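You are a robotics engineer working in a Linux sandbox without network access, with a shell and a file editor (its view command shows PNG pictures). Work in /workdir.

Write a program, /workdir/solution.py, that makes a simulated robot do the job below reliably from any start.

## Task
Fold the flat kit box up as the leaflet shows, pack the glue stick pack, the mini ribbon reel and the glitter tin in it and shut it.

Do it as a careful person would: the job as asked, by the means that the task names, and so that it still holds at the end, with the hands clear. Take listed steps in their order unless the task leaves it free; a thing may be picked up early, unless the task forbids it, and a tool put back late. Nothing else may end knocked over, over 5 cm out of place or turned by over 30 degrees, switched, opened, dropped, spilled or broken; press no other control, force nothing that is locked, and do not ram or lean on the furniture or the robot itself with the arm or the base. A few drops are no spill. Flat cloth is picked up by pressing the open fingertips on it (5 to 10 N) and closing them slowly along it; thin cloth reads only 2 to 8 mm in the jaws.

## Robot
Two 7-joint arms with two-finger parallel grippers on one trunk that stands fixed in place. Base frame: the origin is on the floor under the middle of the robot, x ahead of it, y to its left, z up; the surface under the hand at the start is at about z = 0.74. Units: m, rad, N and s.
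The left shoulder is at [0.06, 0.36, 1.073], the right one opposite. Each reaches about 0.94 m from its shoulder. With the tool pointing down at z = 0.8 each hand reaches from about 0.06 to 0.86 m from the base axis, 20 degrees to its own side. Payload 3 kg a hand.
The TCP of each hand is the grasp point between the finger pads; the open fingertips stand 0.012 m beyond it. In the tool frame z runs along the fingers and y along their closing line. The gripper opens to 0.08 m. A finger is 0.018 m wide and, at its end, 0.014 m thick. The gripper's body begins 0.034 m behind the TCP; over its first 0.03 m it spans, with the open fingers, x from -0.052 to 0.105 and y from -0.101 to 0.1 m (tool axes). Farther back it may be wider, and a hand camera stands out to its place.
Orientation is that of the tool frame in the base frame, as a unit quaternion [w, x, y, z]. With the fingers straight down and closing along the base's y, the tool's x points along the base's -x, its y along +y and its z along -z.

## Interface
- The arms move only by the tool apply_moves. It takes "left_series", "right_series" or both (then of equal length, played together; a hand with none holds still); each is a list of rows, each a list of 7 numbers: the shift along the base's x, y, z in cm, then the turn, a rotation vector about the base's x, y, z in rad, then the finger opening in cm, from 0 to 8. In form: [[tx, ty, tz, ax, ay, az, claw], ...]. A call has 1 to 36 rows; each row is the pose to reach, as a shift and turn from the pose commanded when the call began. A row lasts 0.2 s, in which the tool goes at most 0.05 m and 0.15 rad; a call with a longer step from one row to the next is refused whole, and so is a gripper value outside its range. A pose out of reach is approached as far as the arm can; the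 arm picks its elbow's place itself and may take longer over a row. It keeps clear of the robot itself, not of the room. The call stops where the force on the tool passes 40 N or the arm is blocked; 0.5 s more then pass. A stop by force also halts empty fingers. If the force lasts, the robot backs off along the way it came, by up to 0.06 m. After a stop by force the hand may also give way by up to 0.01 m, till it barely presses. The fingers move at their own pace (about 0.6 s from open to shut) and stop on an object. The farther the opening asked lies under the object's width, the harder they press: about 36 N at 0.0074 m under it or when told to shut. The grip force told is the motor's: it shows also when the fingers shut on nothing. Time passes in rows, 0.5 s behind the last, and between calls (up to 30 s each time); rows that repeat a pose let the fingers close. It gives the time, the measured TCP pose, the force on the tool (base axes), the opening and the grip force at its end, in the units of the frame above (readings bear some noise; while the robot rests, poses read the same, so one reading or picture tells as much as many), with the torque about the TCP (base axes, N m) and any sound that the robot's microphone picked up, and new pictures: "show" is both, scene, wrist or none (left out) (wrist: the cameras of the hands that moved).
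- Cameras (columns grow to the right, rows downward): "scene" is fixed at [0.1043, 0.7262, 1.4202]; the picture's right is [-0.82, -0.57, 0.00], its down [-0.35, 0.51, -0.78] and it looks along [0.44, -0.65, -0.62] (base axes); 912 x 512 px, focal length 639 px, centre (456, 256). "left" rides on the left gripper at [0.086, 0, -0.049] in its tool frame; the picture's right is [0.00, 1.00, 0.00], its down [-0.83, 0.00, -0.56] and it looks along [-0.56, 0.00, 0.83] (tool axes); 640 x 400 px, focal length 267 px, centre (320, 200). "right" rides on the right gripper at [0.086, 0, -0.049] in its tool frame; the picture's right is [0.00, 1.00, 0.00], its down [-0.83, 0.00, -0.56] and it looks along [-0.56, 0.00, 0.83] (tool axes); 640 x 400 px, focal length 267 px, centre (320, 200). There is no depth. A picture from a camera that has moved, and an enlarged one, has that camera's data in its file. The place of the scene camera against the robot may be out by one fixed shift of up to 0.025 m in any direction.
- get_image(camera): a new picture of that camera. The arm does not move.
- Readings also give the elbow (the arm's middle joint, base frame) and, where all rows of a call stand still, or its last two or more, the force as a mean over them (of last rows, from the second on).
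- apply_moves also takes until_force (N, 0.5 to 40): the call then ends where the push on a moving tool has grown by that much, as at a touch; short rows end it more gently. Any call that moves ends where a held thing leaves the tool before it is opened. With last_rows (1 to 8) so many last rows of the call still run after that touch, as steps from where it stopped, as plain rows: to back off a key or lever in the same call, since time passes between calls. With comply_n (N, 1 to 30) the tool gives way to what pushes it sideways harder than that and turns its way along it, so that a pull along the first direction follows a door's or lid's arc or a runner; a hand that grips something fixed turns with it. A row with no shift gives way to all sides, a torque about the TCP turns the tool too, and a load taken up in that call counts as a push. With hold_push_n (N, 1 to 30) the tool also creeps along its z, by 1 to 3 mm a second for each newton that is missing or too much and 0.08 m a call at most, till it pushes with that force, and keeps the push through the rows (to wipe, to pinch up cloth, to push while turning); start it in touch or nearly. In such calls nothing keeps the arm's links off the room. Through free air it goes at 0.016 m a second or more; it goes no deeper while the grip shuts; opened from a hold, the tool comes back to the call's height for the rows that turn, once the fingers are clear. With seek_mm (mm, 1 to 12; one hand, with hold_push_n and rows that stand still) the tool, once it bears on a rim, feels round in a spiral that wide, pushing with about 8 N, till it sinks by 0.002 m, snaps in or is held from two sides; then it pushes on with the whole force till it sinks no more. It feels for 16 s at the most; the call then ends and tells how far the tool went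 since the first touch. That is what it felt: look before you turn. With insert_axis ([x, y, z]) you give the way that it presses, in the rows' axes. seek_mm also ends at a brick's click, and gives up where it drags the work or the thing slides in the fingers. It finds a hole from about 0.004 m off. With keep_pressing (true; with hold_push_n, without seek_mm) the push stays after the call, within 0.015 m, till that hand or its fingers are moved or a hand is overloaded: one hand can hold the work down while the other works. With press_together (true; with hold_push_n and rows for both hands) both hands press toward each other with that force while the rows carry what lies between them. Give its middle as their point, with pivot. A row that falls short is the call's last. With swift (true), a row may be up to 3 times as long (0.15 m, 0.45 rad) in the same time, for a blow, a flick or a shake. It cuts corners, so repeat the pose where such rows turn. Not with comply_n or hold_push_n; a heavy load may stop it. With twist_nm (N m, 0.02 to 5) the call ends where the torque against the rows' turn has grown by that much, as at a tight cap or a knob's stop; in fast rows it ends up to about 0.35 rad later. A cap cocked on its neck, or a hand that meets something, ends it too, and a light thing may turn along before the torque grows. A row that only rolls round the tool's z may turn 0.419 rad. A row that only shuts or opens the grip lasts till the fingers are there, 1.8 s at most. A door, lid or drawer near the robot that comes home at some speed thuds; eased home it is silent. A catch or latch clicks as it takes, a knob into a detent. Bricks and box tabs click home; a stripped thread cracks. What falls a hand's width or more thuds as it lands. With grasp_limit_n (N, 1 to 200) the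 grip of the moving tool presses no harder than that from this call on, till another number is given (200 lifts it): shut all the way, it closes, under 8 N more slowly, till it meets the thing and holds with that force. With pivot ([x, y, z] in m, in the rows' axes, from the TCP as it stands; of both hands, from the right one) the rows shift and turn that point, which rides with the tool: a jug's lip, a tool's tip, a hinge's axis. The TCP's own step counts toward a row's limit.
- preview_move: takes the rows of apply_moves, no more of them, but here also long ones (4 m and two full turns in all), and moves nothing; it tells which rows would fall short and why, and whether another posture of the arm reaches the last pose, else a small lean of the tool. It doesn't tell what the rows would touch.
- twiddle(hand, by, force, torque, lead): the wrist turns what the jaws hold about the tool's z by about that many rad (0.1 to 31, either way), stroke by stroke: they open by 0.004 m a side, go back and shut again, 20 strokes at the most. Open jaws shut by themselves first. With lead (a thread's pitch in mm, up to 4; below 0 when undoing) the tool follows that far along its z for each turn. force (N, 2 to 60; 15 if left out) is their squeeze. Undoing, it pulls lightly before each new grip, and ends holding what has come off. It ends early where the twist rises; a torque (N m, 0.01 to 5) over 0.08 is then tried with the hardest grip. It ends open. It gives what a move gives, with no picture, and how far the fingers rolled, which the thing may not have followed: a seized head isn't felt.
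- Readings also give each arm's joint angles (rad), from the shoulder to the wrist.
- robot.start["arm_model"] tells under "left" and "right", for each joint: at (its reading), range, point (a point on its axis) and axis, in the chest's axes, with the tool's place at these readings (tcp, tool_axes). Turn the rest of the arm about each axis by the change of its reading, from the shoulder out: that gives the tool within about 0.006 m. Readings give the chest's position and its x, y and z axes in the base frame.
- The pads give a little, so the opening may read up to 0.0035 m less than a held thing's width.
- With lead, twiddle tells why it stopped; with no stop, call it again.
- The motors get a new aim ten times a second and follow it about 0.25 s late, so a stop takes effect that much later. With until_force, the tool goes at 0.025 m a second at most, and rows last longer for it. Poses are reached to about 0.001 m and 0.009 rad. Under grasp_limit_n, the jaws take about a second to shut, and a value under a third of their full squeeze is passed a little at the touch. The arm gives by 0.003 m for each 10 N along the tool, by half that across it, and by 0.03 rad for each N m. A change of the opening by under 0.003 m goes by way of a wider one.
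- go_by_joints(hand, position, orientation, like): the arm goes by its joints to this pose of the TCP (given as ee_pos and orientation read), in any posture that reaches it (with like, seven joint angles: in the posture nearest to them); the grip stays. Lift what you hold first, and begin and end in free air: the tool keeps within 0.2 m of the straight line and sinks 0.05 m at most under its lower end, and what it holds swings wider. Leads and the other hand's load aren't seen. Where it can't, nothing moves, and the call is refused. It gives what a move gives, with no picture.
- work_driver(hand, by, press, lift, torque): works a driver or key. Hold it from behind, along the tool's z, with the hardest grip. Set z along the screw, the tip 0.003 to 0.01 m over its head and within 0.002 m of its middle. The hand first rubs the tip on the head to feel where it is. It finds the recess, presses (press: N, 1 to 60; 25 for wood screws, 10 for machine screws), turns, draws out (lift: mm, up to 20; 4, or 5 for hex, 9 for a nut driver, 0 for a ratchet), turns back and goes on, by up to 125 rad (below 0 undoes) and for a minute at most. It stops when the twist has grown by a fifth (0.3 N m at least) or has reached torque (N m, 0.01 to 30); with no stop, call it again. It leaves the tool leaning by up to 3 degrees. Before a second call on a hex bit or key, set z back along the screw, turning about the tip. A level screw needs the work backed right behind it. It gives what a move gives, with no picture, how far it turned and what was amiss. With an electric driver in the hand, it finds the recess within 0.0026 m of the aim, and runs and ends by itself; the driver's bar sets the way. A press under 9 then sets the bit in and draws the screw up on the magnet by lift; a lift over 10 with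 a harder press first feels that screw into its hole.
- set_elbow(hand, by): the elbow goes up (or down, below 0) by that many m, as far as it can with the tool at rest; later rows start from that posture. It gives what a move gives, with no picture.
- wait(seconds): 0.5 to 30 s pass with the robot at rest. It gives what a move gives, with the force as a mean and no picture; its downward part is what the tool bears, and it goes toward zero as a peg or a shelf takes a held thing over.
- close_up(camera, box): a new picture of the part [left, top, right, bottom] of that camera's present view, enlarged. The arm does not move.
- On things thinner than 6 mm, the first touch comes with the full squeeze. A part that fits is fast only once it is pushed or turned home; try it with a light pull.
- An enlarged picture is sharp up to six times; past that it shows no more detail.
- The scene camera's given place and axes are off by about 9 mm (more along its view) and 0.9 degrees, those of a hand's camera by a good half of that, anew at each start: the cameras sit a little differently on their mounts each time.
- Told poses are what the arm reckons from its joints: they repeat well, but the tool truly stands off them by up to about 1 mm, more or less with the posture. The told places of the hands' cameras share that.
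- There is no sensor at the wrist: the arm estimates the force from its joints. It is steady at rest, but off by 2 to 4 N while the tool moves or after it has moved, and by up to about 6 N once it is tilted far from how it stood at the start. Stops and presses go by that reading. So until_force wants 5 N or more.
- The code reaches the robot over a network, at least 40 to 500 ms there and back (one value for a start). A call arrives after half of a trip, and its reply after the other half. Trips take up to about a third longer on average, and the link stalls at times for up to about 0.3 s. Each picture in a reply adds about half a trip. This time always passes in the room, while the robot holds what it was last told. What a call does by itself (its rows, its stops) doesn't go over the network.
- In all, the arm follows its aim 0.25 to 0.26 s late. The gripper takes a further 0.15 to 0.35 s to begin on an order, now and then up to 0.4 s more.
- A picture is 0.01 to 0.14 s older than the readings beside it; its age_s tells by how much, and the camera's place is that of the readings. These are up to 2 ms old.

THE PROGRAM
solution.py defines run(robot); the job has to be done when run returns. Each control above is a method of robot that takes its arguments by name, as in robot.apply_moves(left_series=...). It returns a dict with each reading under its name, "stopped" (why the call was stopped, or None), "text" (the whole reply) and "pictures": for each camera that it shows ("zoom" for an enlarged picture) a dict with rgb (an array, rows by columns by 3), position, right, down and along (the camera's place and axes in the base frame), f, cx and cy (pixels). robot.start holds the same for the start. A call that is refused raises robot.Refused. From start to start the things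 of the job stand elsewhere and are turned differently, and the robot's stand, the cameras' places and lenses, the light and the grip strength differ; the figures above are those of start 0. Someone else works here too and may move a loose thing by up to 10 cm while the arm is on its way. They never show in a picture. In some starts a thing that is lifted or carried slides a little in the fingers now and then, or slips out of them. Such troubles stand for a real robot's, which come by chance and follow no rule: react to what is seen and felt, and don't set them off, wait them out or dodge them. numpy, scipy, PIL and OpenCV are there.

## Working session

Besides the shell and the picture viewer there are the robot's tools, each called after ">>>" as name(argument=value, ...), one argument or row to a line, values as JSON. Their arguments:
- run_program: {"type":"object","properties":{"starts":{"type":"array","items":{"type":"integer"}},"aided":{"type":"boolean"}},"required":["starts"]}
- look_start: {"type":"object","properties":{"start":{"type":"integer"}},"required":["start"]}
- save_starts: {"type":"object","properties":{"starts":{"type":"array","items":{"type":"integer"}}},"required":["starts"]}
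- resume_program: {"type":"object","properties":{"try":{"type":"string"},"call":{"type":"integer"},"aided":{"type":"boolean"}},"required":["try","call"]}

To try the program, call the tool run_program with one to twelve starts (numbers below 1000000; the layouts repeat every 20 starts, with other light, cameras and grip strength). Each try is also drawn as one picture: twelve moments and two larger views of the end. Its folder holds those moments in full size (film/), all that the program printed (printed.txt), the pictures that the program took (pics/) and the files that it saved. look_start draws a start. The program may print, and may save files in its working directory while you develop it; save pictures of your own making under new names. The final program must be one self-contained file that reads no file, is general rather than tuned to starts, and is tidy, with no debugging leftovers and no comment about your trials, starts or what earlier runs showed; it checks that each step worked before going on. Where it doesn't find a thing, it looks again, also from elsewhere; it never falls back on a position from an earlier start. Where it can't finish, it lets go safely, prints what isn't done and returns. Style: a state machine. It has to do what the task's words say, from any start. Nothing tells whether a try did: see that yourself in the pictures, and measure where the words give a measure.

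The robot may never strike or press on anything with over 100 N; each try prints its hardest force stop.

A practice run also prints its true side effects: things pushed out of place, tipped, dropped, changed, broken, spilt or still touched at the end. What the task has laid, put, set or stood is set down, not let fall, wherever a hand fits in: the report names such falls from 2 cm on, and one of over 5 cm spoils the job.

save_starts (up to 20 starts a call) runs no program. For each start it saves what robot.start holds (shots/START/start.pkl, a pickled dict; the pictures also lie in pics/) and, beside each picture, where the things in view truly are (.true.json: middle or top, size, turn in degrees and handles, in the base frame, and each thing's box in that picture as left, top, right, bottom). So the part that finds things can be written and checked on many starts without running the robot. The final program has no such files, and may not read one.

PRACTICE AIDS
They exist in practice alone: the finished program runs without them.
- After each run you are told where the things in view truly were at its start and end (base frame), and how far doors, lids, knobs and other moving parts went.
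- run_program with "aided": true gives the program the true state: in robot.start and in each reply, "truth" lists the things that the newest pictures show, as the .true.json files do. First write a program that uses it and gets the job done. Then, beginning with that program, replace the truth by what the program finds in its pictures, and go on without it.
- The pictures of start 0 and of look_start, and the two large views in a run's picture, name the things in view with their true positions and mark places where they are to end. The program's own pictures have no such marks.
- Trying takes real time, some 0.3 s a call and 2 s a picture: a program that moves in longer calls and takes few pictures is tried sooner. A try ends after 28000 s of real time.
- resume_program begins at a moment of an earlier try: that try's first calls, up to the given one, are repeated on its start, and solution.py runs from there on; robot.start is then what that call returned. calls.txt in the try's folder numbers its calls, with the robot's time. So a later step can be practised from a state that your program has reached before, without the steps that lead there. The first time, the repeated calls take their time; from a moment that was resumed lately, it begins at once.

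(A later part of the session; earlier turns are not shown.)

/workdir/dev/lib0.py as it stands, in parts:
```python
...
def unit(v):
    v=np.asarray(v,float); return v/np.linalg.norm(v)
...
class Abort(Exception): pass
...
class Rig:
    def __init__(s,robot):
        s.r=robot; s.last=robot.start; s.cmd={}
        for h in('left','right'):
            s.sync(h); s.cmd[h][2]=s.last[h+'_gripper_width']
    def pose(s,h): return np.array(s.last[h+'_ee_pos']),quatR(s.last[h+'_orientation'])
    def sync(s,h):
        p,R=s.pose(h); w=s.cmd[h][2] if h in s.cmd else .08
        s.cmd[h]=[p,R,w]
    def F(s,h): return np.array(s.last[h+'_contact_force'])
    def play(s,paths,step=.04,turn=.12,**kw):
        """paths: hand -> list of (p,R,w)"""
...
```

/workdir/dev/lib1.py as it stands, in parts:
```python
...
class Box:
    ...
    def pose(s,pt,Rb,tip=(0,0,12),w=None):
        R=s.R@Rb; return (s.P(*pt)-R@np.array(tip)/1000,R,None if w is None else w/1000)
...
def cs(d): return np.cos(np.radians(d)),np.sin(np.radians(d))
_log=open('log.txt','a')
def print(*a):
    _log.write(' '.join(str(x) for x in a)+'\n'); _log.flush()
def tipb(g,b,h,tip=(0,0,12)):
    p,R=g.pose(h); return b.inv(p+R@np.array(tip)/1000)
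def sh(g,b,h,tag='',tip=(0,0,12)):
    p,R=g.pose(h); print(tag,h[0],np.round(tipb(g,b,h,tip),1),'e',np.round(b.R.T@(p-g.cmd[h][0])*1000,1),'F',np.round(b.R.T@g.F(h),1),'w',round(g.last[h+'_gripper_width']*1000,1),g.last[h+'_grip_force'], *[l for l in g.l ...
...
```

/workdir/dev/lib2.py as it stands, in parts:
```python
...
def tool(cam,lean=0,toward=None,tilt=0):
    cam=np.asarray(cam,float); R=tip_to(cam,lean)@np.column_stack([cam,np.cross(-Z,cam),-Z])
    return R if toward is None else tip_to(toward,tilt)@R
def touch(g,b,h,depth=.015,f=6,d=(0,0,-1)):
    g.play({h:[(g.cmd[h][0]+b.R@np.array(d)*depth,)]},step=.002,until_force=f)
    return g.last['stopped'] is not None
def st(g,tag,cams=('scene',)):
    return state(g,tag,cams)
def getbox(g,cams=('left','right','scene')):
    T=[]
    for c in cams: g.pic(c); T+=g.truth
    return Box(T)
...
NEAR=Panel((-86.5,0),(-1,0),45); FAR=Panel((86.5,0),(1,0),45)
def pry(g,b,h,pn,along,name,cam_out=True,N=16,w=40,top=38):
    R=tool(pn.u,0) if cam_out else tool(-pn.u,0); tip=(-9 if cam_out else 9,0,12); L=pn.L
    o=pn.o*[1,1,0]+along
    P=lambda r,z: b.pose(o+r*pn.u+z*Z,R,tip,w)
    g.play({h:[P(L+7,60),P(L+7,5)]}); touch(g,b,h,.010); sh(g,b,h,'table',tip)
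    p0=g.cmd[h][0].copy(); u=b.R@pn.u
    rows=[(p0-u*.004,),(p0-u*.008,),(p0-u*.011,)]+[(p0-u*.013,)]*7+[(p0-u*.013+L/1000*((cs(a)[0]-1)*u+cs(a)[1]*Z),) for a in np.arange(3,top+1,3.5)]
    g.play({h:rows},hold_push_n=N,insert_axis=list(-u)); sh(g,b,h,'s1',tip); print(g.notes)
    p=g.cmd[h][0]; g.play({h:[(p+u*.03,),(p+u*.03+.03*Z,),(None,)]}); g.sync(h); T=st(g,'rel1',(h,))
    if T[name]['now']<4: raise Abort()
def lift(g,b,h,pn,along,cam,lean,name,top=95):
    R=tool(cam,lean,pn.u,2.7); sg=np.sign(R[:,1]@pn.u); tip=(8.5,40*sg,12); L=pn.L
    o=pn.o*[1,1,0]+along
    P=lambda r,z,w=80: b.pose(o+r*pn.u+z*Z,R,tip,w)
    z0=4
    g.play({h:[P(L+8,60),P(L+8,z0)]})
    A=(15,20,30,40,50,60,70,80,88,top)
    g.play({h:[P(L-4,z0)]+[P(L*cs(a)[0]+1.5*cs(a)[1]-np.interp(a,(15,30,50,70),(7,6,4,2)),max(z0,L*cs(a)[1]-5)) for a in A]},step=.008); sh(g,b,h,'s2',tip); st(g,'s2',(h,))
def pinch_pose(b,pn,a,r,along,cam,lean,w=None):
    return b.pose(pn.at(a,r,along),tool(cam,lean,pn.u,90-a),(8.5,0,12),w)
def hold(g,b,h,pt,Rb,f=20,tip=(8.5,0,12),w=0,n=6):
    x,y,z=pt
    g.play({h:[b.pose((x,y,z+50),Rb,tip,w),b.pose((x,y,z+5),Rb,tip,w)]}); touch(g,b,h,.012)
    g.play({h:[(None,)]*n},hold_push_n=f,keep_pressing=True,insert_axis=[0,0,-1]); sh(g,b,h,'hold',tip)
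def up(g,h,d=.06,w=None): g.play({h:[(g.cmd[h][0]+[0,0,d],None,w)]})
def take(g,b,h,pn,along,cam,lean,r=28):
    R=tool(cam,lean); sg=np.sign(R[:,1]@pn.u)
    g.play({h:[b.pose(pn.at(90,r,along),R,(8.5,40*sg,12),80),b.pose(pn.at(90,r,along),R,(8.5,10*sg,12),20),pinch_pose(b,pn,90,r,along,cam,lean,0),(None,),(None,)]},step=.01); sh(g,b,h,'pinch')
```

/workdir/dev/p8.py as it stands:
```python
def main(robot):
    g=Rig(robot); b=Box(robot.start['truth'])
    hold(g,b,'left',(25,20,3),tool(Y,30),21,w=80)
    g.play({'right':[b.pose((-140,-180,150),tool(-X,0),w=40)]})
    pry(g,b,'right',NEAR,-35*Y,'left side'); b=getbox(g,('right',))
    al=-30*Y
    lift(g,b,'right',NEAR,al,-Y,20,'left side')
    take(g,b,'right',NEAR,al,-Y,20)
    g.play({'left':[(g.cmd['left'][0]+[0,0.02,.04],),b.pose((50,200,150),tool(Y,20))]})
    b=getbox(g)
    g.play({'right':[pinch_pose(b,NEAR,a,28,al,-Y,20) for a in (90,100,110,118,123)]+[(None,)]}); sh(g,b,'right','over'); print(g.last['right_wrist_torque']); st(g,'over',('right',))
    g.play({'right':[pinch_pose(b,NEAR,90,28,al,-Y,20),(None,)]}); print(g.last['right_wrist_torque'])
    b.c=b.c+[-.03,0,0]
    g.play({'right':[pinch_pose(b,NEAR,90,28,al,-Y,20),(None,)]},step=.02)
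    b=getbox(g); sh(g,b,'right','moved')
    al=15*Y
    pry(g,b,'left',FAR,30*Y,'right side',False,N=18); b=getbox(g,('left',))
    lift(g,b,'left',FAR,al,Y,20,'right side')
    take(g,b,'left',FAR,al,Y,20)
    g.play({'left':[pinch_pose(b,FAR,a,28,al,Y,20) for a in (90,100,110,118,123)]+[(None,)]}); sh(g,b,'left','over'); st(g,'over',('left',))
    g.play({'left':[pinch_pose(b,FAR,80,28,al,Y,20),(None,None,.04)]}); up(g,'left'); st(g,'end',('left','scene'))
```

```bash
cd /workdir; cut -c1-330 $(dev/last)log.txt | sed 's/ lf=.*//'
```

```text
hold l [24.9 20.   3. ] e [0. 0. 0.] F [-2.8 -1.2 20.6] w 80.0 0.0
table r [-139.1  -35.1    1.2] e [0. 0. 0.] F [-0.3  0.2  0.7] w 40.0 0.1
s1 r [-103.7  -35.1   28.7] e [0. 0. 0.] F [-0.4  1.2  0.2] w 40.0 0.2
[]
## rel1 [0.47, 0.2, 0.741] 0.0 0 L=4 R=0
ABORT
```

```bash
cd /workdir; python3 - <<'EOF'
s=open('dev/lib2.py').read()
a=s.index("def pry("); e=s.index("def lift(")
s=s[:a]+'''def pry(g,b,h,pn,along,name,cam_out=True,N=15,w=40,top=40):
    R=tool(pn.u,0) if cam_out else tool(-pn.u,0); tip=(-9 if cam_out else 9,0,12); L=pn.L
    o=pn.o*[1,1,0]+along; u=b.R@pn.u
    P=lambda r,z: b.pose(o+r*pn.u+z*Z,R,tip,w)
    g.play({h:[P(L+7,60)]})
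    for k in range(4):
        g.play({h:[P(L+7,5)]}); touch(g,b,h,.010)
        p0=g.cmd[h][0].copy()
        rows=[(p0-u*.004,),(p0-u*.008,),(p0-u*.011,)]+[(p0-u*.013,)]*8+[(p0-u*.013+L/1000*((cs(a)[0]-1)*u+cs(a)[1]*Z),) for a in np.arange(3,top+1,3.5)]
        g.play({h:rows},hold_push_n=N,insert_axis=list(-u)); sh(g,b,h,'s1',tip); ok=g.F(h)@u>6
        p=g.cmd[h][0]; g.play({h:[(p+Z*(0 if ok else .005),),(P(L+12,30)[0],),(None,)]}); g.sync(h); T=st(g,'rel1',(h,))
        if ok: return
    raise Abort()
'''+s[e:]
open('dev/lib2.py','w').write(s)
EOF
dev/mk dev/p8.py
```

```text
(no output)
```

>>> run_program(
  starts=[1],
  aided=true,
)

```text
start 1: the program ran to its end; ended at 71 s after 40 calls; force stops 1, the hardest at 40 N; side effects: none; picture: runs/030_start1/film.png
truly, at the start (base frame, m): flat kit box middle [0.463, 0.198, 0.741], turned -1.0 degrees; glue stick pack middle [0.617, -0.156, 0.752], turned 163.0 degrees; flat kit box inside top [0.463, 0.2, 0.743], turned -1.0 degrees; mini ribbon reel middle [0.581, -0.303, 0.753], turned 174.0 degrees; glitter tin middle [0.567, -0.217, 0.753], turned 149.0 degrees; box leaflet middle [0.797, 0.219, 0.873], turned -96.0 degrees; order tray middle [0.59, -0.226, 0.746], turned 159.0 degrees; flat kit box right side middle [0.572, 0.197, 0.741], turned to 0.0 degrees (shut 90.0, open 0.0); flat kit box right back ear middle [0.572, 0.301, 0.741], turned to 0.0 degrees (shut 90.0, open 0.0); flat kit box right front ear middle [0.57, 0.091, 0.741], turned to -0.0 degrees (shut 90.0, open 0.0); flat kit box back wall middle [0.464, 0.303, 0.741], turned to -0.0 degrees (shut 90.0, open 0.0); flat kit box front wall middle [0.461, 0.094, 0.741], turned to -0.0 degrees (shut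 90.0, open 0.0); flat kit box right lid wing middle [0.564, 0.404, 0.741], turned to 0.0 degrees (shut 90.0, open 0.0); flat kit box wall top middle [0.461, 0.068, 0.741], turned to -0.0 degrees (shut 90.0, open 0.0); flat kit box inner wall middle [0.461, 0.043, 0.741], turned to -0.0 degrees (shut 90.0, open 0.0); purple t-shirt middle [0.832, -0.255, 0.776], its own corners (two of the hem, then the upper outer ends) [[0.832, -0.175, 0.742], [0.843, -0.248, 0.742], [0.74, -0.302, 0.741], [0.915, -0.2, 0.741]], the middle of its top edge [0.819, -0.337, 0.745], 19% lying open
truly, at the end (base frame, m): flat kit box middle [0.448, 0.203, 0.742], turned 7.0 degrees; glue stick pack middle [0.617, -0.156, 0.752], turned 163.0 degrees; flat kit box inside top [0.448, 0.205, 0.743], turned 7.0 degrees; mini ribbon reel middle [0.581, -0.303, 0.753], turned 174.0 degrees; glitter tin middle [0.567, -0.217, 0.753], turned 149.0 degrees; flat kit box right side middle [0.556, 0.216, 0.742], turned to -0.1 degrees (shut 90.0, open 0.0); flat kit box right back ear middle [0.544, 0.319, 0.742], turned to 0.1 degrees (shut 90.0, open 0.0); flat kit box left side middle [0.34, 0.191, 0.745], turned to 9.7 degrees (shut 90.0, open 0.0); flat kit box front wall middle [0.46, 0.1, 0.742], turned to 0.0 degrees (shut 90.0, open 0.0); flat kit box left front ear middle [0.352, 0.085, 0.745], turned to 0.0 degrees (shut 90.0, open 0.0); flat kit box wall top middle [0.463, 0.074, 0.742], turned to 0.0 degrees (shut 90.0, open 0.0); flat kit box back wall middle [0.436, 0.307, 0.742], turned to -0.0 degrees (shut 90.0, open 0.0); flat kit box right front ear middle [0.569, 0.11, 0.742], turned to 0.0 degrees (shut 90.0, open 0.0); flat kit box inner wall middle [0.466, 0.049, 0.742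], turned to 0.0 degrees (shut 90.0, open 0.0); flat kit box left back ear middle [0.328, 0.294, 0.745], turned to 0.1 degrees (shut 90.0, open 0.0); flat kit box right lid wing middle [0.523, 0.419, 0.742], turned to 0.0 degrees (shut 90.0, open 0.0)
truly, parts that move: flat kit box right side turns from 90 (shut) to 0 (open) degrees: 0 at the start, -0.1 to 0.1 on the way, -0.1 at the end; flat kit box right back ear turns from 90 (shut) to 0 (open) degrees: 0 at the start, 0 to 0.1 on the way, 0.1 at the end; flat kit box right front ear turns from 90 (shut) to 0 (open) degrees: -0 at the start, -0 to -0 on the way, 0 at the end; flat kit box back wall turns from 90 (shut) to 0 (open) degrees: -0 at the start, -0 to 0.1 on the way, -0 at the end; flat kit box front wall turns from 90 (shut) to 0 (open) degrees: -0 at the start, -0 to 0.1 on the way, 0 at the end; flat kit box right lid wing turns from 90 (shut) to 0 (open) degrees: 0 at the start, 0 to 0 on the way, 0 at the end; flat kit box wall top turns from 90 (shut) to 0 (open) degrees: -0 at the start, -0 to -0 on the way, 0 at the end; flat kit box inner wall turns from 90 (shut) to 0 (open) degrees: -0 at the start, -0 to -0 on the way, 0 at the end
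```

```bash
cd /workdir; cut -c1-200 $(dev/last)log.txt | sed 's/ lf=.*//'
```

```text
hold l [25.  19.9  3. ] e [0. 0. 0.] F [-2.7 -1.2 20.5] w 80.0 0.1
s1 r [-110.6  -34.8   28.1] e [0. 0. 0.] F [ 0.  -0.4  0.1] w 40.0 0.1
## rel1 [0.468, 0.2, 0.741] 0.0 0 L=7 R=0
NOTE ['stopped in row 3 (left hand): the force on the tool passed its limit at 40 N (the readings are from after the stop); the commanded pose is now the measured one']
s1 r [-123.7  -35.     1.1] e [0. 0. 0.] F [-0.8  0.2  0.9] w 40.0 0.1
## rel1 [0.469, 0.2, 0.741] 0.0 0 L=6 R=0
s1 r [-71.5 -34.9  23.3] e [0. 0. 0.] F [-14.6   0.6  -9.4] w 40.0 0.0
## rel1 [0.513, 0.209, 0.741] 6.0 0 L=10 R=0
s2 r [-82.  -30.1  39. ] e [ 0.1 -0.1 -0.9] F [-0.4 -0.1  2.2] w 80.0 0.1
## s2 [0.521, 0.211, 0.741] 7.0 0 L=10 R=0
pinch r [-86.4 -21.8  31.9] e [ 0.1  0.3 -0.5] F [0.5 0.2 1. ] w 0.0 30.2
over r [-70.5 -21.8  27.1] e [-0.7  0.3 -0.4] F [-1.6  0.5  1.8] w 0.0 29.9
[-0.05, -0.21, -0.11]
## over [0.52, 0.211, 0.741] 7.0 0 L=10 R=0
[-0.14, -0.12, -0.06]
moved r [-116.2  -18.    31.5] e [ 0.1  0.4 -0.9] F [ 0.6 -0.5  1.3] w 0.0 30.3
NOTE ["left hand out of reach, approached as far as the arm can: row 14 (row 14: the arm would meet the robot's body; short by 0.001 m and 0.0 rad)"]
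ABORT
```

View /workdir/runs/030_start1/film.png

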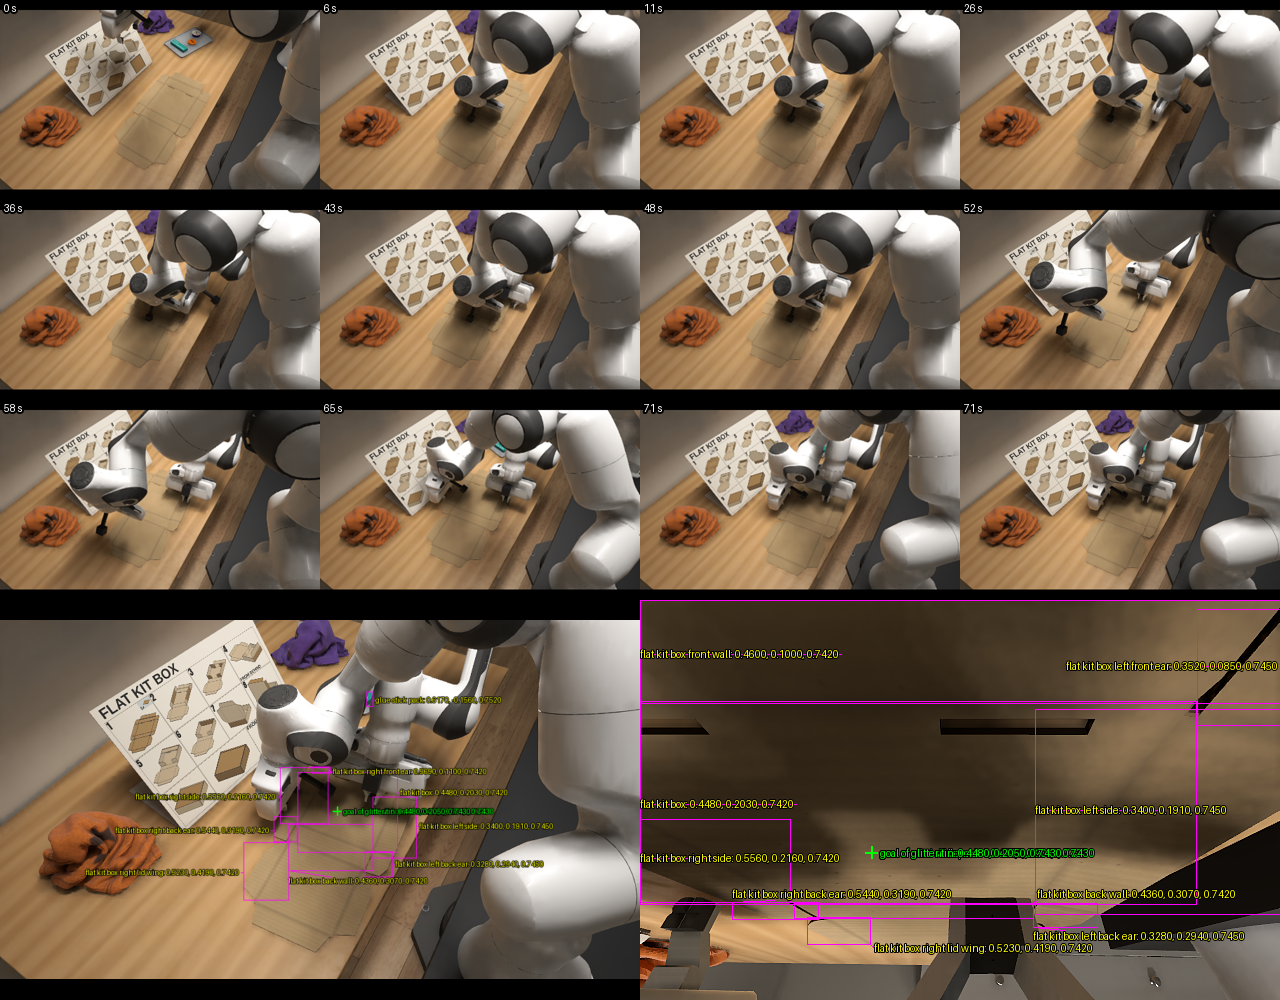

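```bash
cd /workdir; python3 -c "
import pickle,numpy as np
s=pickle.load(open('shots/1/start.pkl','rb'))
m=s['arm_model']
for h in m:
    print(h)
    v=m[h]
    if isinstance(v,dict):
        for k,x in v.items():
            if isinstance(x,list) and isinstance(x[0],dict):
                for j in x: print('  ',j)
            else: print(' ',k,x)
    else: print(v)
"; head -c 600 runs/030_start1/calls.txt; ls runs/030_start1
```

```text
left
  at [0.17541, 0.23702, 0.09599, 1.83102, -0.02548, 1.0746, 0.28152]
  range [[-2.86234, 2.86234], [-1.72788, 1.72788], [-2.86234, 2.86234], [0.10472, 3.03687], [-2.86234, 2.86234], [-0.57596, 3.12414], [-3.64774, 2.07694]]
  point [[0.06, 0.36, 0.0], [0.06, 0.36, 0.0], [0.1331, 0.347, 0.3072], [0.2103, 0.3253, 0.2879], [0.573, 0.2228, 0.1776], [0.573, 0.2228, 0.1776], [0.6576, 0.1984, 0.0707]]
  axis [[0.0, 0.0, -1.0], [0.1746, 0.9846, 0.0], [-0.2312, 0.041, -0.972], [0.2655, 0.9639, -0.0225], [-0.845, 0.2438, 0.476], [0.2772, 0.9608, -0.0001], [-0.0001, 0.0002, 1.0]]
  slides [False, False, False, False, False, False, False]
  tcp [0.6576, 0.1984, -0.0293]
  tool_axes [[-1.0, -0.0006, -0.0001], [-0.0006, 1.0, -0.0002], [0.0001, -0.0002, -1.0]]
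right
  at [0.06685, -0.185, 0.07889, 2.44224, 0.01833, 0.88261, 0.13247]
  range [[-2.86234, 2.86234], [-1.72788, 1.72788], [-2.86234, 2.86234], [0.10472, 3.03687], [-2.86234, 2.86234], [-0.57596, 3.12414], [-3.64774, 2.07694]]
  point [[0.06, -0.36, 0.0], [0.06, -0.36, 0.0], [0.002, -0.3639, 0.3106], [0.0822, -0.352, 0.3257], [0.4282, -0.3043, 0.146], [0.4282, -0.3043, 0.146], [0.5155, -0.2927, 0.0391]]
  axis [[0.0, 0.0, 1.0], [-0.0669, 0.9978, 0.0], [-0.1835, -0.0123, 0.9829], [-0.1439, 0.9895, -0.0145], [0.7664, 0.1022, -0.6342], [-0.1324, 0.9912, -0.0003], [0.0013, -0.0001, -1.0]]
  slides [False, False, False, False, False, False, False]
  tcp [0.5157, -0.2927, -0.0609]
  tool_axes [[-1.0, -0.0003, -0.0013], [-0.0003, 1.0, -0.0001], [0.0013, -0.0001, -1.0]]
1 3.8 s apply_moves
2 5.5 s apply_moves
3 7.4 s apply_moves
4 10.8 s apply_moves
5 12.9 s apply_moves
6 14.0 s apply_moves
7 15.7 s apply_moves
8 20.8 s apply_moves
9 22.2 s apply_moves
10 22.4 s get_image
11 23.4 s apply_moves
12 25.1 s apply_moves
13 26.4 s apply_moves
14 28.4 s apply_moves
15 28.6 s get_image
16 29.6 s apply_moves
17 31.2 s apply_moves
18 36.3 s apply_moves
19 37.8 s apply_moves
20 38.0 s get_image
21 38.3 s get_image
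22 42.5 s apply_moves
23 45.7 s apply_moves
24 45.9 s get_image
25 48.2 s apply_moves
26 51.3 s apply_moves
27 51.7 s get_image
28 52.0 s get_image
29 52.3 s calls.txt
film
film.png
log.txt
pics
printed.txt
solution.py
```

```bash
cd /workdir; cat > dev/kin.py <<'EOF'
from scipy.optimize import least_squares
class Kin:
    def __init__(s,start,h):
        m=start['arm_model'][h]; A=np.array(start['chest axes']).T; c=np.array(start['chest position'])
        s.at=np.array(m['at']); s.lim=np.array(m['range']); s.pt=np.array(m['point'])@A.T+c; s.ax=np.array(m['axis'])@A.T
        s.ax/=np.linalg.norm(s.ax,axis=1)[:,None]
        s.tcp=A@m['tcp']+c; s.R0=A@np.array(m['tool_axes']).T; s.side=1 if h=='left' else -1
    def fk(s,q):
        R=np.eye(3); t=np.zeros(3); pts=[]
        for Ri,p in zip(Rot.from_rotvec(s.ax*(q-s.at)[:,None]).as_matrix(),s.pt):
            pts.append(R@p+t); t=t+R@(p-Ri@p); R=R@Ri
        return R@s.tcp+t,R@s.R0,np.array(pts)
    def swivel(s,pts):
        a=unit(pts[4]-pts[0]); up=unit(np.array([0,0,1.])-a*a[2]); e=pts[3]-pts[0]
        return np.arctan2(s.side*e@np.cross(up,a),e@up)
    def ik(s,p,R,swivel=10):
        d=p-s.pt[0]; az=np.arctan2(d[1],d[0]); yaw=np.arctan2(-R[1,1]*0-R[0,1],R[1,1])
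        j7=s.side*(yaw-az); j7=(j7-s.lim[6].mean()+np.pi)%(2*np.pi)-np.pi+s.lim[6].mean()
        q0=np.clip([-s.side*az,.4,0,2.1,0,.7,j7],s.lim[:,0]+.16,s.lim[:,1]-.16)
        def res(q):
            pp,RR,pts=s.fk(q)
            return np.r_[(pp-p)*100,Rot.from_matrix(RR@R.T).as_rotvec()*20,(s.swivel(pts)-np.radians(swivel))*.5,.03*(q-q0)]
        r=least_squares(res,q0,bounds=(s.lim[:,0]+.15,s.lim[:,1]-.15),max_nfev=60)
        return r.x,np.linalg.norm(r.fun[:6])
def Rquat(R):
    x,y,z,w=Rot.from_matrix(R).as_quat(); return [float(w),float(x),float(y),float(z)]
def fly(g,h,pose,swivel=10):
    p,R,w=pose
    q,e=Kin(START,h).ik(p,R,swivel)
    if e>.1: print('IK err',e)
    try: g.last=g.r.go_by_joints(hand=h,position=[float(v) for v in p],orientation=Rquat(R),like=[float(v) for v in q])
    except g.r.Refused as ex: print('REFUSED',h,str(ex)[:200]); raise Abort()
    g.cmd[h][0]=np.array(p); g.cmd[h][1]=R
    if g.last['stopped']: print('FLY',g.last['stopped']); raise Abort()
    print('fly',h[0],np.round(q,2),'got',np.round(g.last[h+'_joint angles'],2),'e',np.round((g.pose(h)[0]-p)*1000,1))
    if w is not None: g.play({h:[(None,None,w)]})
START=pickle.load(open('/workdir/shots/1/start.pkl','rb'))
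EOF
cat > /tmp/t.py <<'EOF'
import time
s=START
print({k:(v if k!='pictures' and k!='arm_model' and k!='text' else 0) for k,v in s.items() if 'chest' in k})
for h,p,R in (('left',(.49,.22,.78),tool(Y,30)),('right',(.32,.16,.76),tool(-X,0)),('right',(.37,.17,.77),tool(-Y,20)),('left',(.6,.22,.76),tool(-X,0)),('left',(.6,.22,.76),tool(X,0)),('left',(.6,.22,.76),tool(Y,20)),('right',(.25,.12,.76),tool(-X,0))):
  for sw in (-15,10,35):
    t=time.time();k=Kin(s,h); q,e=k.ik(np.array(p),R,sw); pp,RR,pts=k.fk(q); print(h,p,sw,np.round(q,2),round(e,3),'elbow',np.round(pts[3],2),'wrist',np.round(pts[4],2),round(time.time()-t,2))
EOF
cat dev/lib0.py dev/lib1.py dev/lib2.py dev/kin.py > /tmp/all.py; echo "from builtins import print" >> /tmp/all.py; cat /tmp/t.py >> /tmp/all.py; cd /tmp; python3 all.py
```

```text
{'chest position': [0.0002, 0.0001, 1.0731], 'chest axes': [[1.0, 0.0, 0.0], [0.0, 1.0, 0.0], [0.0, 0.0, 1.0]]}
left (0.49, 0.22, 0.78) -15 [ 0.84  0.46 -0.58  2.43  1.45  0.75 -2.57] 0.0 elbow [0.23 0.24 1.33] wrist [0.44 0.26 1.  ] 0.06
left (0.49, 0.22, 0.78) 10 [-0.19  0.42  0.43  2.47  1.11  0.38 -2.43] 0.0 elbow [0.26 0.36 1.33] wrist [0.43 0.27 0.99] 0.01
left (0.49, 0.22, 0.78) 35 [-0.82  0.67  0.9   2.57  0.12  0.14 -1.72] 0.001 elbow [0.27 0.49 1.29] wrist [0.4  0.31 0.97] 0.06
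right (0.32, 0.16, 0.76) -15 [ 1.53  0.69 -0.39  2.04  0.53  0.51  0.75] 0.0 elbow [ 0.1  -0.1   1.27] wrist [0.26 0.1  0.97] 0.03
right (0.32, 0.16, 0.76) 10 [ 0.81  0.66  0.27  2.05 -0.37  0.47  1.36] 0.0 elbow [ 0.22 -0.16  1.27] wrist [0.3  0.07 0.97] 0.03
right (0.32, 0.16, 0.76) 35 [ 0.3   0.89  0.79  1.99 -1.    0.72  1.73] 0.0 elbow [ 0.31 -0.22  1.23] wrist [0.33 0.07 0.97] 0.06
right (0.37, 0.17, 0.77) -15 [ 1.47  0.71 -0.38  2.    1.28  0.38 -1.55] 0.0 elbow [ 0.12 -0.1   1.26] wrist [0.28 0.1  0.96] 0.05
right (0.37, 0.17, 0.77) 10 [ 0.76  0.68  0.28  2.12  0.28  0.08 -0.88] 0.0 elbow [ 0.23 -0.16  1.27] wrist [0.3  0.05 0.95] 0.03
right (0.37, 0.17, 0.77) 35 [ 0.18  0.93  0.75  2.01 -1.18  0.32  0.17] 0.0 elbow [ 0.34 -0.25  1.21] wrist [0.38 0.02 0.93] 0.06
left (0.6, 0.22, 0.76) -15 [ 0.71  0.66 -0.41  2.12  0.57  0.47 -0.14] 0.0 elbow [0.27 0.22 1.28] wrist [0.51 0.21 0.97] 0.04
left (0.6, 0.22, 0.76) 10 [-0.06  0.62  0.28  2.14 -0.4   0.43  0.53] 0.0 elbow [0.31 0.35 1.28] wrist [0.52 0.26 0.97] 0.02
left (0.6, 0.22, 0.76) 35 [-0.6   0.86  0.81  2.07 -1.04  0.69  0.92] 0.0 elbow [0.32 0.47 1.24] wrist [0.55 0.29 0.97] 0.05
left (0.6, 0.22, 0.76) -15 [ 0.71  0.66 -0.41  2.12  0.57  0.47 -3.28] 0.0 elbow [0.27 0.22 1.28] wrist [0.51 0.21 0.97] 0.04
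left (0.6, 0.22, 0.76) 10 [-0.06  0.62  0.28  2.14 -0.4   0.43 -2.61] 0.0 elbow [0.31 0.35 1.28] wrist [0.52 0.26 0.97] 0.03
left (0.6, 0.22, 0.76) 35 [-0.6   0.86  0.81  2.07 -1.04  0.69 -2.22] 0.0 elbow [0.32 0.47 1.24] wrist [0.55 0.29 0.97] 0.05
left (0.6, 0.22, 0.76) -15 [ 0.64  0.66 -0.41  2.09  1.13  0.65 -2.25] 0.0 elbow [0.28 0.24 1.28] wrist [0.53 0.24 0.97] 0.05
left (0.6, 0.22, 0.76) 10 [-0.08  0.62  0.3   2.16  0.5   0.37 -1.88] 0.0 elbow [0.31 0.36 1.28] wrist [0.52 0.27 0.96] 0.02
left (0.6, 0.22, 0.76) 35 [-0.69  0.88  0.78  2.15 -0.62  0.4  -1.09] 0.0 elbow [0.31 0.49 1.23] wrist [0.52 0.33 0.94] 0.05
right (0.25, 0.12, 0.76) -15 [ 1.72  0.59 -0.44  2.26  0.65  0.41  0.73] 0.0 elbow [ 0.06 -0.12  1.29] wrist [0.18 0.06 0.97] 0.04
right (0.25, 0.12, 0.76) 10 [ 0.83  0.56  0.31  2.28 -0.47  0.36  1.53] 0.0 elbow [ 0.2  -0.17  1.3 ] wrist [0.25 0.03 0.97] 0.03
right (0.25, 0.12, 0.76) 35 [ 0.26  0.81  0.84  2.21 -1.11  0.65  1.93] 0.001 elbow [ 0.3  -0.23  1.25] wrist [0.28 0.04 0.97] 0.07
```

```bash
cd /workdir; sed -i 's#dev/lib2.py "#dev/lib2.py dev/kin.py "#' dev/mk; python3 - <<'EOF'
s=open('dev/lib2.py').read()
a=s.index("def pry("); e=s.index("def lift(")
s=s[:a]+'''def pry(g,b,h,pn,along,name,cam_out=True,N=15,w=40,top=40,sw=10):
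    R=tool(pn.u,0) if cam_out else tool(-pn.u,0); tip=(-9 if cam_out else 9,0,12); L=pn.L
    o=pn.o*[1,1,0]+along; u=b.R@pn.u
    P=lambda r,z: b.pose(o+r*pn.u+z*Z,R,tip,w)
    fly(g,h,P(L+7,110),sw)
    for k in range(4):
        g.play({h:[P(L+7,5)]}); touch(g,b,h,.010)
        touch(g,b,h,.024,6,-pn.u); sh(g,b,h,'edge',tip)
        p0=g.cmd[h][0].copy()
        rows=[(p0,)]*8+[(p0+L/1000*((cs(a)[0]-1)*u+cs(a)[1]*Z),) for a in np.arange(3,top+1,3.5)]
        g.play({h:rows},hold_push_n=N,insert_axis=list(-u)); sh(g,b,h,'s1',tip); ok=g.F(h)@u>6
        if g.last['stopped']: raise Abort()
        p=g.cmd[h][0]; g.play({h:[(p+Z*(0 if ok else .005),),(P(L+12,30)[0],),(None,)]}); g.sync(h); T=st(g,'rel1',(h,))
        if ok: return
    raise Abort()
'''+s[e:]
s=s.replace("    g.play({h:[P(L+8,60),P(L+8,z0)]})","    up(g,h,.08); fly(g,h,P(L+8,110)); g.play({h:[P(L+8,z0)]})")
s=s.replace("g.play({h:[b.pose((x,y,z+50),Rb,tip,w),b.pose((x,y,z+5),Rb,tip,w)]})","fly(g,h,b.pose((x,y,z+110),Rb,tip,w)); g.play({h:[b.pose((x,y,z+5),Rb,tip,w)]})")
s=s.replace("sh(g,b,h,'pinch')","sh(g,b,h,'pinch')\n    if g.last[h+'_gripper_width']<.001: raise Abort()")
open('dev/lib2.py','w').write(s)
s=open('dev/p8.py').read()
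s=s.replace("    g.play({'right':[b.pose((-140,-180,150),tool(-X,0),w=40)]})\n","").replace("tool(Y,30),21,","tool(Y,30),20,")
open('dev/p8.py','w').write(s)
EOF
dev/mk dev/p8.py
```

```text
(no output)
```

>>> run_program(
  starts=[1],
  aided=true,
)

```text
start 1: the program ran to its end; ended at 90 s after 54 calls; force stops 0; side effects: kit box left side is still touched; picture: runs/031_start1/film.png
truly, at the start (base frame, m): flat kit box middle [0.463, 0.198, 0.741], turned -1.0 degrees; glue stick pack middle [0.617, -0.156, 0.752], turned 163.0 degrees; flat kit box inside top [0.463, 0.2, 0.743], turned -1.0 degrees; mini ribbon reel middle [0.581, -0.303, 0.753], turned 174.0 degrees; glitter tin middle [0.567, -0.217, 0.753], turned 149.0 degrees; box leaflet middle [0.797, 0.219, 0.873], turned -96.0 degrees; order tray middle [0.59, -0.226, 0.746], turned 159.0 degrees; flat kit box right side middle [0.572, 0.197, 0.741], turned to 0.0 degrees (shut 90.0, open 0.0); flat kit box right back ear middle [0.572, 0.301, 0.741], turned to 0.0 degrees (shut 90.0, open 0.0); flat kit box right front ear middle [0.57, 0.091, 0.741], turned to -0.0 degrees (shut 90.0, open 0.0); flat kit box back wall middle [0.464, 0.303, 0.741], turned to -0.0 degrees (shut 90.0, open 0.0); flat kit box front wall middle [0.461, 0.094, 0.741], turned to -0.0 degrees (shut 90.0, open 0.0); flat kit box right lid wing middle [0.564, 0.404, 0.741], turned to 0.0 degrees (shut 90.0, open 0.0); flat kit box wall top middle [0.461, 0.068, 0.741], turned to -0.0 degrees (shut 90.0, open 0.0); flat kit box inner wall middle [0.461, 0.043, 0.741], turned to -0.0 degrees (shut 90.0, open 0.0); purple t-shirt middle [0.832, -0.255, 0.776], its own corners (two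 of the hem, then the upper outer ends) [[0.832, -0.175, 0.742], [0.843, -0.248, 0.742], [0.74, -0.302, 0.741], [0.915, -0.2, 0.741]], the middle of its top edge [0.819, -0.337, 0.745], 19% lying open
truly, at the end (base frame, m): flat kit box middle [0.434, 0.2, 0.742], turned 0.0 degrees; glue stick pack middle [0.617, -0.156, 0.752], turned 163.0 degrees; flat kit box inside top [0.434, 0.201, 0.743], turned 0.0 degrees; mini ribbon reel middle [0.581, -0.303, 0.753], turned 174.0 degrees; glitter tin middle [0.567, -0.217, 0.753], turned 149.0 degrees; flat kit box left side middle [0.348, 0.199, 0.764], turned to 89.9 degrees (shut 90.0, open 0.0); flat kit box right side middle [0.543, 0.2, 0.742], turned to 1.0 degrees (shut 90.0, open 0.0); flat kit box left front ear middle [0.348, 0.092, 0.764], turned to 0.0 degrees (shut 90.0, open 0.0); flat kit box right back ear middle [0.542, 0.304, 0.742], turned to -0.0 degrees (shut 90.0, open 0.0); flat kit box front wall middle [0.435, 0.095, 0.742], turned to 0.1 degrees (shut 90.0, open 0.0); flat kit box right front ear middle [0.544, 0.094, 0.742], turned to -0.0 degrees (shut 90.0, open 0.0); flat kit box left back ear middle [0.347, 0.303, 0.764], turned to -0.1 degrees (shut 90.0, open 0.0); flat kit box back wall middle [0.433, 0.304, 0.742], turned to -0.1 degrees (shut 90.0, open 0.0); flat kit box wall top middle [0.435, 0.069, 0.742], turned to -0.0 degrees (shut 90.0, open 0.0); flat kit box inner wall middle [0.435, 0.044, 0.742], turned to -0.0 degrees (shut 90.0, open 0.0); flat kit box right lid wing middle [0.532, 0.407, 0.742], turned to 0.2 degrees (shut 90.0, open 0.0)
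truly, parts that move: flat kit box right side turns from 90 (shut) to 0 (open) degrees: 0 at the start, 0 to 1.3 on the way, 1 at the end; flat kit box right back ear turns from 90 (shut) to 0 (open) degrees: 0 at the start, 0 to 0.1 on the way, -0 at the end; flat kit box right front ear turns from 90 (shut) to 0 (open) degrees: -0 at the start, -0 to 0.1 on the way, -0 at the end; flat kit box back wall turns from 90 (shut) to 0 (open) degrees: -0 at the start, -0.1 to 2.1 on the way, -0.1 at the end; flat kit box front wall turns from 90 (shut) to 0 (open) degrees: -0 at the start, -0 to 0.4 on the way, 0.1 at the end; flat kit box right lid wing turns from 90 (shut) to 0 (open) degrees: 0 at the start, 0 to 0.2 on the way, 0.2 at the end; flat kit box wall top turns from 90 (shut) to 0 (open) degrees: -0 at the start, -0 to -0 on the way, -0 at the end; flat kit box inner wall turns from 90 (shut) to 0 (open) degrees: -0 at the start, -0 to -0 on the way, -0 at the end
```

```bash
cd /workdir; cut -c1-200 $(dev/last)log.txt | sed 's/ lf=.*//'
```

```text
fly l [-0.73  0.19  0.95  2.57  0.83  0.49 -2.11] got [-0.71  0.19  0.94  2.57  0.83  0.49 -2.12] e [-0.3  0.  -0. ]
hold l [25.4 20.4  3. ] e [0. 0. 0.] F [ 0.2  0.5 21.6] w 80.0 0.0
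fly r [ 0.73  0.44  0.39  2.09 -0.28  0.65  1.32] got [ 0.74  0.44  0.39  2.09 -0.28  0.65  1.32] e [-0.6  0.1 -0.4]
edge r [-136.2  -34.5    1.2] e [0. 0. 0.] F [-1.6  0.4  0. ] w 40.0 0.0
s1 r [-110.2  -35.4   28.7] e [0. 0. 0.] F [-1.   0.3  0.3] w 40.0 0.2
## rel1 [0.468, 0.199, 0.741] 0.0 0 L=6 R=0
edge r [-125.5  -34.7    0.9] e [0. 0. 0.] F [-1.2  1.1  0.2] w 40.0 0.2
s1 r [-111.4  -34.6   29.3] e [0. 0. 0.] F [-9.4 -1.5  2.7] w 39.9 0.2
## rel1 [0.468, 0.199, 0.741] 0.0 0 L=20 R=0
fly r [ 0.64  0.46  0.39  2.2  -0.03  0.2  -0.59] got [ 0.62  0.46  0.4   2.2  -0.06  0.2  -0.56] e [ 0.4 -0.3  0.2]
s2 r [-84.2 -30.1  39.8] e [-2.1 -0.1 -0.2] F [-4.8 -0.5  1.8] w 80.0 0.3
## s2 [0.468, 0.199, 0.741] 0.0 0 L=95 R=0
pinch r [-86.3 -22.   32.8] e [0.1 0.  0.4] F [ 0.4 -0.1  3.1] w 2.3 38.9
over r [-69.5 -21.9  28.2] e [0.1 0.2 0.8] F [-2.   0.2  2.7] w 2.2 39.1
[-0.09, -0.37, -0.13]
## over [0.467, 0.2, 0.742] 1.0 0 L=122 R=0
[-0.46, -0.15, -0.06]
moved r [-85.9 -22.   33.1] e [-0.1  0.2  0.7] F [ 0.4 -2.   8. ] w 2.2 38.4
fly l [-0.26  0.36  0.48  2.25 -0.3   0.59  0.45] got [-0.23  0.35  0.46  2.26 -0.28  0.59  0.44] e [-0.1 -0.  -0.2]
edge l [127.9  30.3   0.4] e [0. 0. 0.] F [ 1.5 -0.1 -0.9] w 40.0 0.1
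s1 l [112.5  32.2  31.3] e [0. 0. 0.] F [19.5  2.9  2.1] w 39.8 0.1
## rel1 [0.434, 0.2, 0.742] 0.0 0 L=90 R=1
fly l [-0.43  0.27  0.66  2.43  0.4   0.5  -1.69] got [-0.46  0.27  0.69  2.43  0.39  0.5  -1.68] e [-0.4  0.1  0.2]
s2 l [82.  15.1 40. ] e [-0.1  0.1  0.1] F [ 2.  -1.1  0.6] w 80.0 0.0
## s2 [0.434, 0.2, 0.742] 0.0 0 L=90 R=1
pinch l [86.5  7.2 32.1] e [ 0.1  0.1 -0.3] F [-0.7 -0.8  0.1] w 0.0 19.5
ABORT
```

```bash
cd /workdir; python3 - <<'EOF'
s=open('dev/lib0.py').read()
s=s.replace("s.cmd[h][2]=s.last[h+'_gripper_width']","s.cmd[h][2]=s.last[h+'_gripper_width']*(s.last[h+'_grip_force']<5)")
open('dev/lib0.py','w').write(s)
s=open('dev/lib1.py').read()
s=s.replace("def print(*a):\n","NC=[0]\ndef print(*a):\n")
open('dev/lib1.py','w').write(s)
EOF
cat > dev/p10.py <<'EOF'
def main(robot):
    g=Rig(robot); b=getbox(g)
    up(g,'left',.08,.08)
    al=-30*Y
    fly(g,'left',b.pose((120,150,150),tool(-X,0),w=40))
    g.play({'right':[pinch_pose(b,NEAR,a,28,al,-Y,20) for a in (90,100,110,118,123)]+[(None,)]}); sh(g,b,'right','over')
    b=getbox(g)
    pry(g,b,'left',FAR,30*Y,'right side',False,N=18); b=getbox(g,('left',))
    g.play({'right':[pinch_pose(b,NEAR,a,28,al,-Y,20) for a in (118,110,100,90)]+[(None,)]})
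    al=15*Y
    lift(g,b,'left',FAR,al,Y,20,'right side')
    take(g,b,'left',FAR,al,Y,20)
    g.play({'left':[pinch_pose(b,FAR,a,28,al,Y,20) for a in (90,100,110,118,123)]+[(None,)]}); sh(g,b,'left','over'); st(g,'over',('left',))
    g.play({'left':[pinch_pose(b,FAR,80,28,al,Y,20),(None,None,.04)]}); up(g,'left'); st(g,'end',('left','scene'))
EOF
dev/mk dev/p10.py; sed -n 34,46p runs/031_start1/calls.txt
```

```text
34 57.2 s apply_moves
35 58.5 s apply_moves
36 58.6 s get_image
37 58.9 s get_image
38 59.2 s get_image
39 63.7 s go_by_joints
40 65.0 s apply_moves
41 66.3 s apply_moves
42 67.9 s apply_moves
43 70.2 s apply_moves
44 74.7 s apply_moves
45 76.0 s apply_moves
46 76.2 s get_image
```

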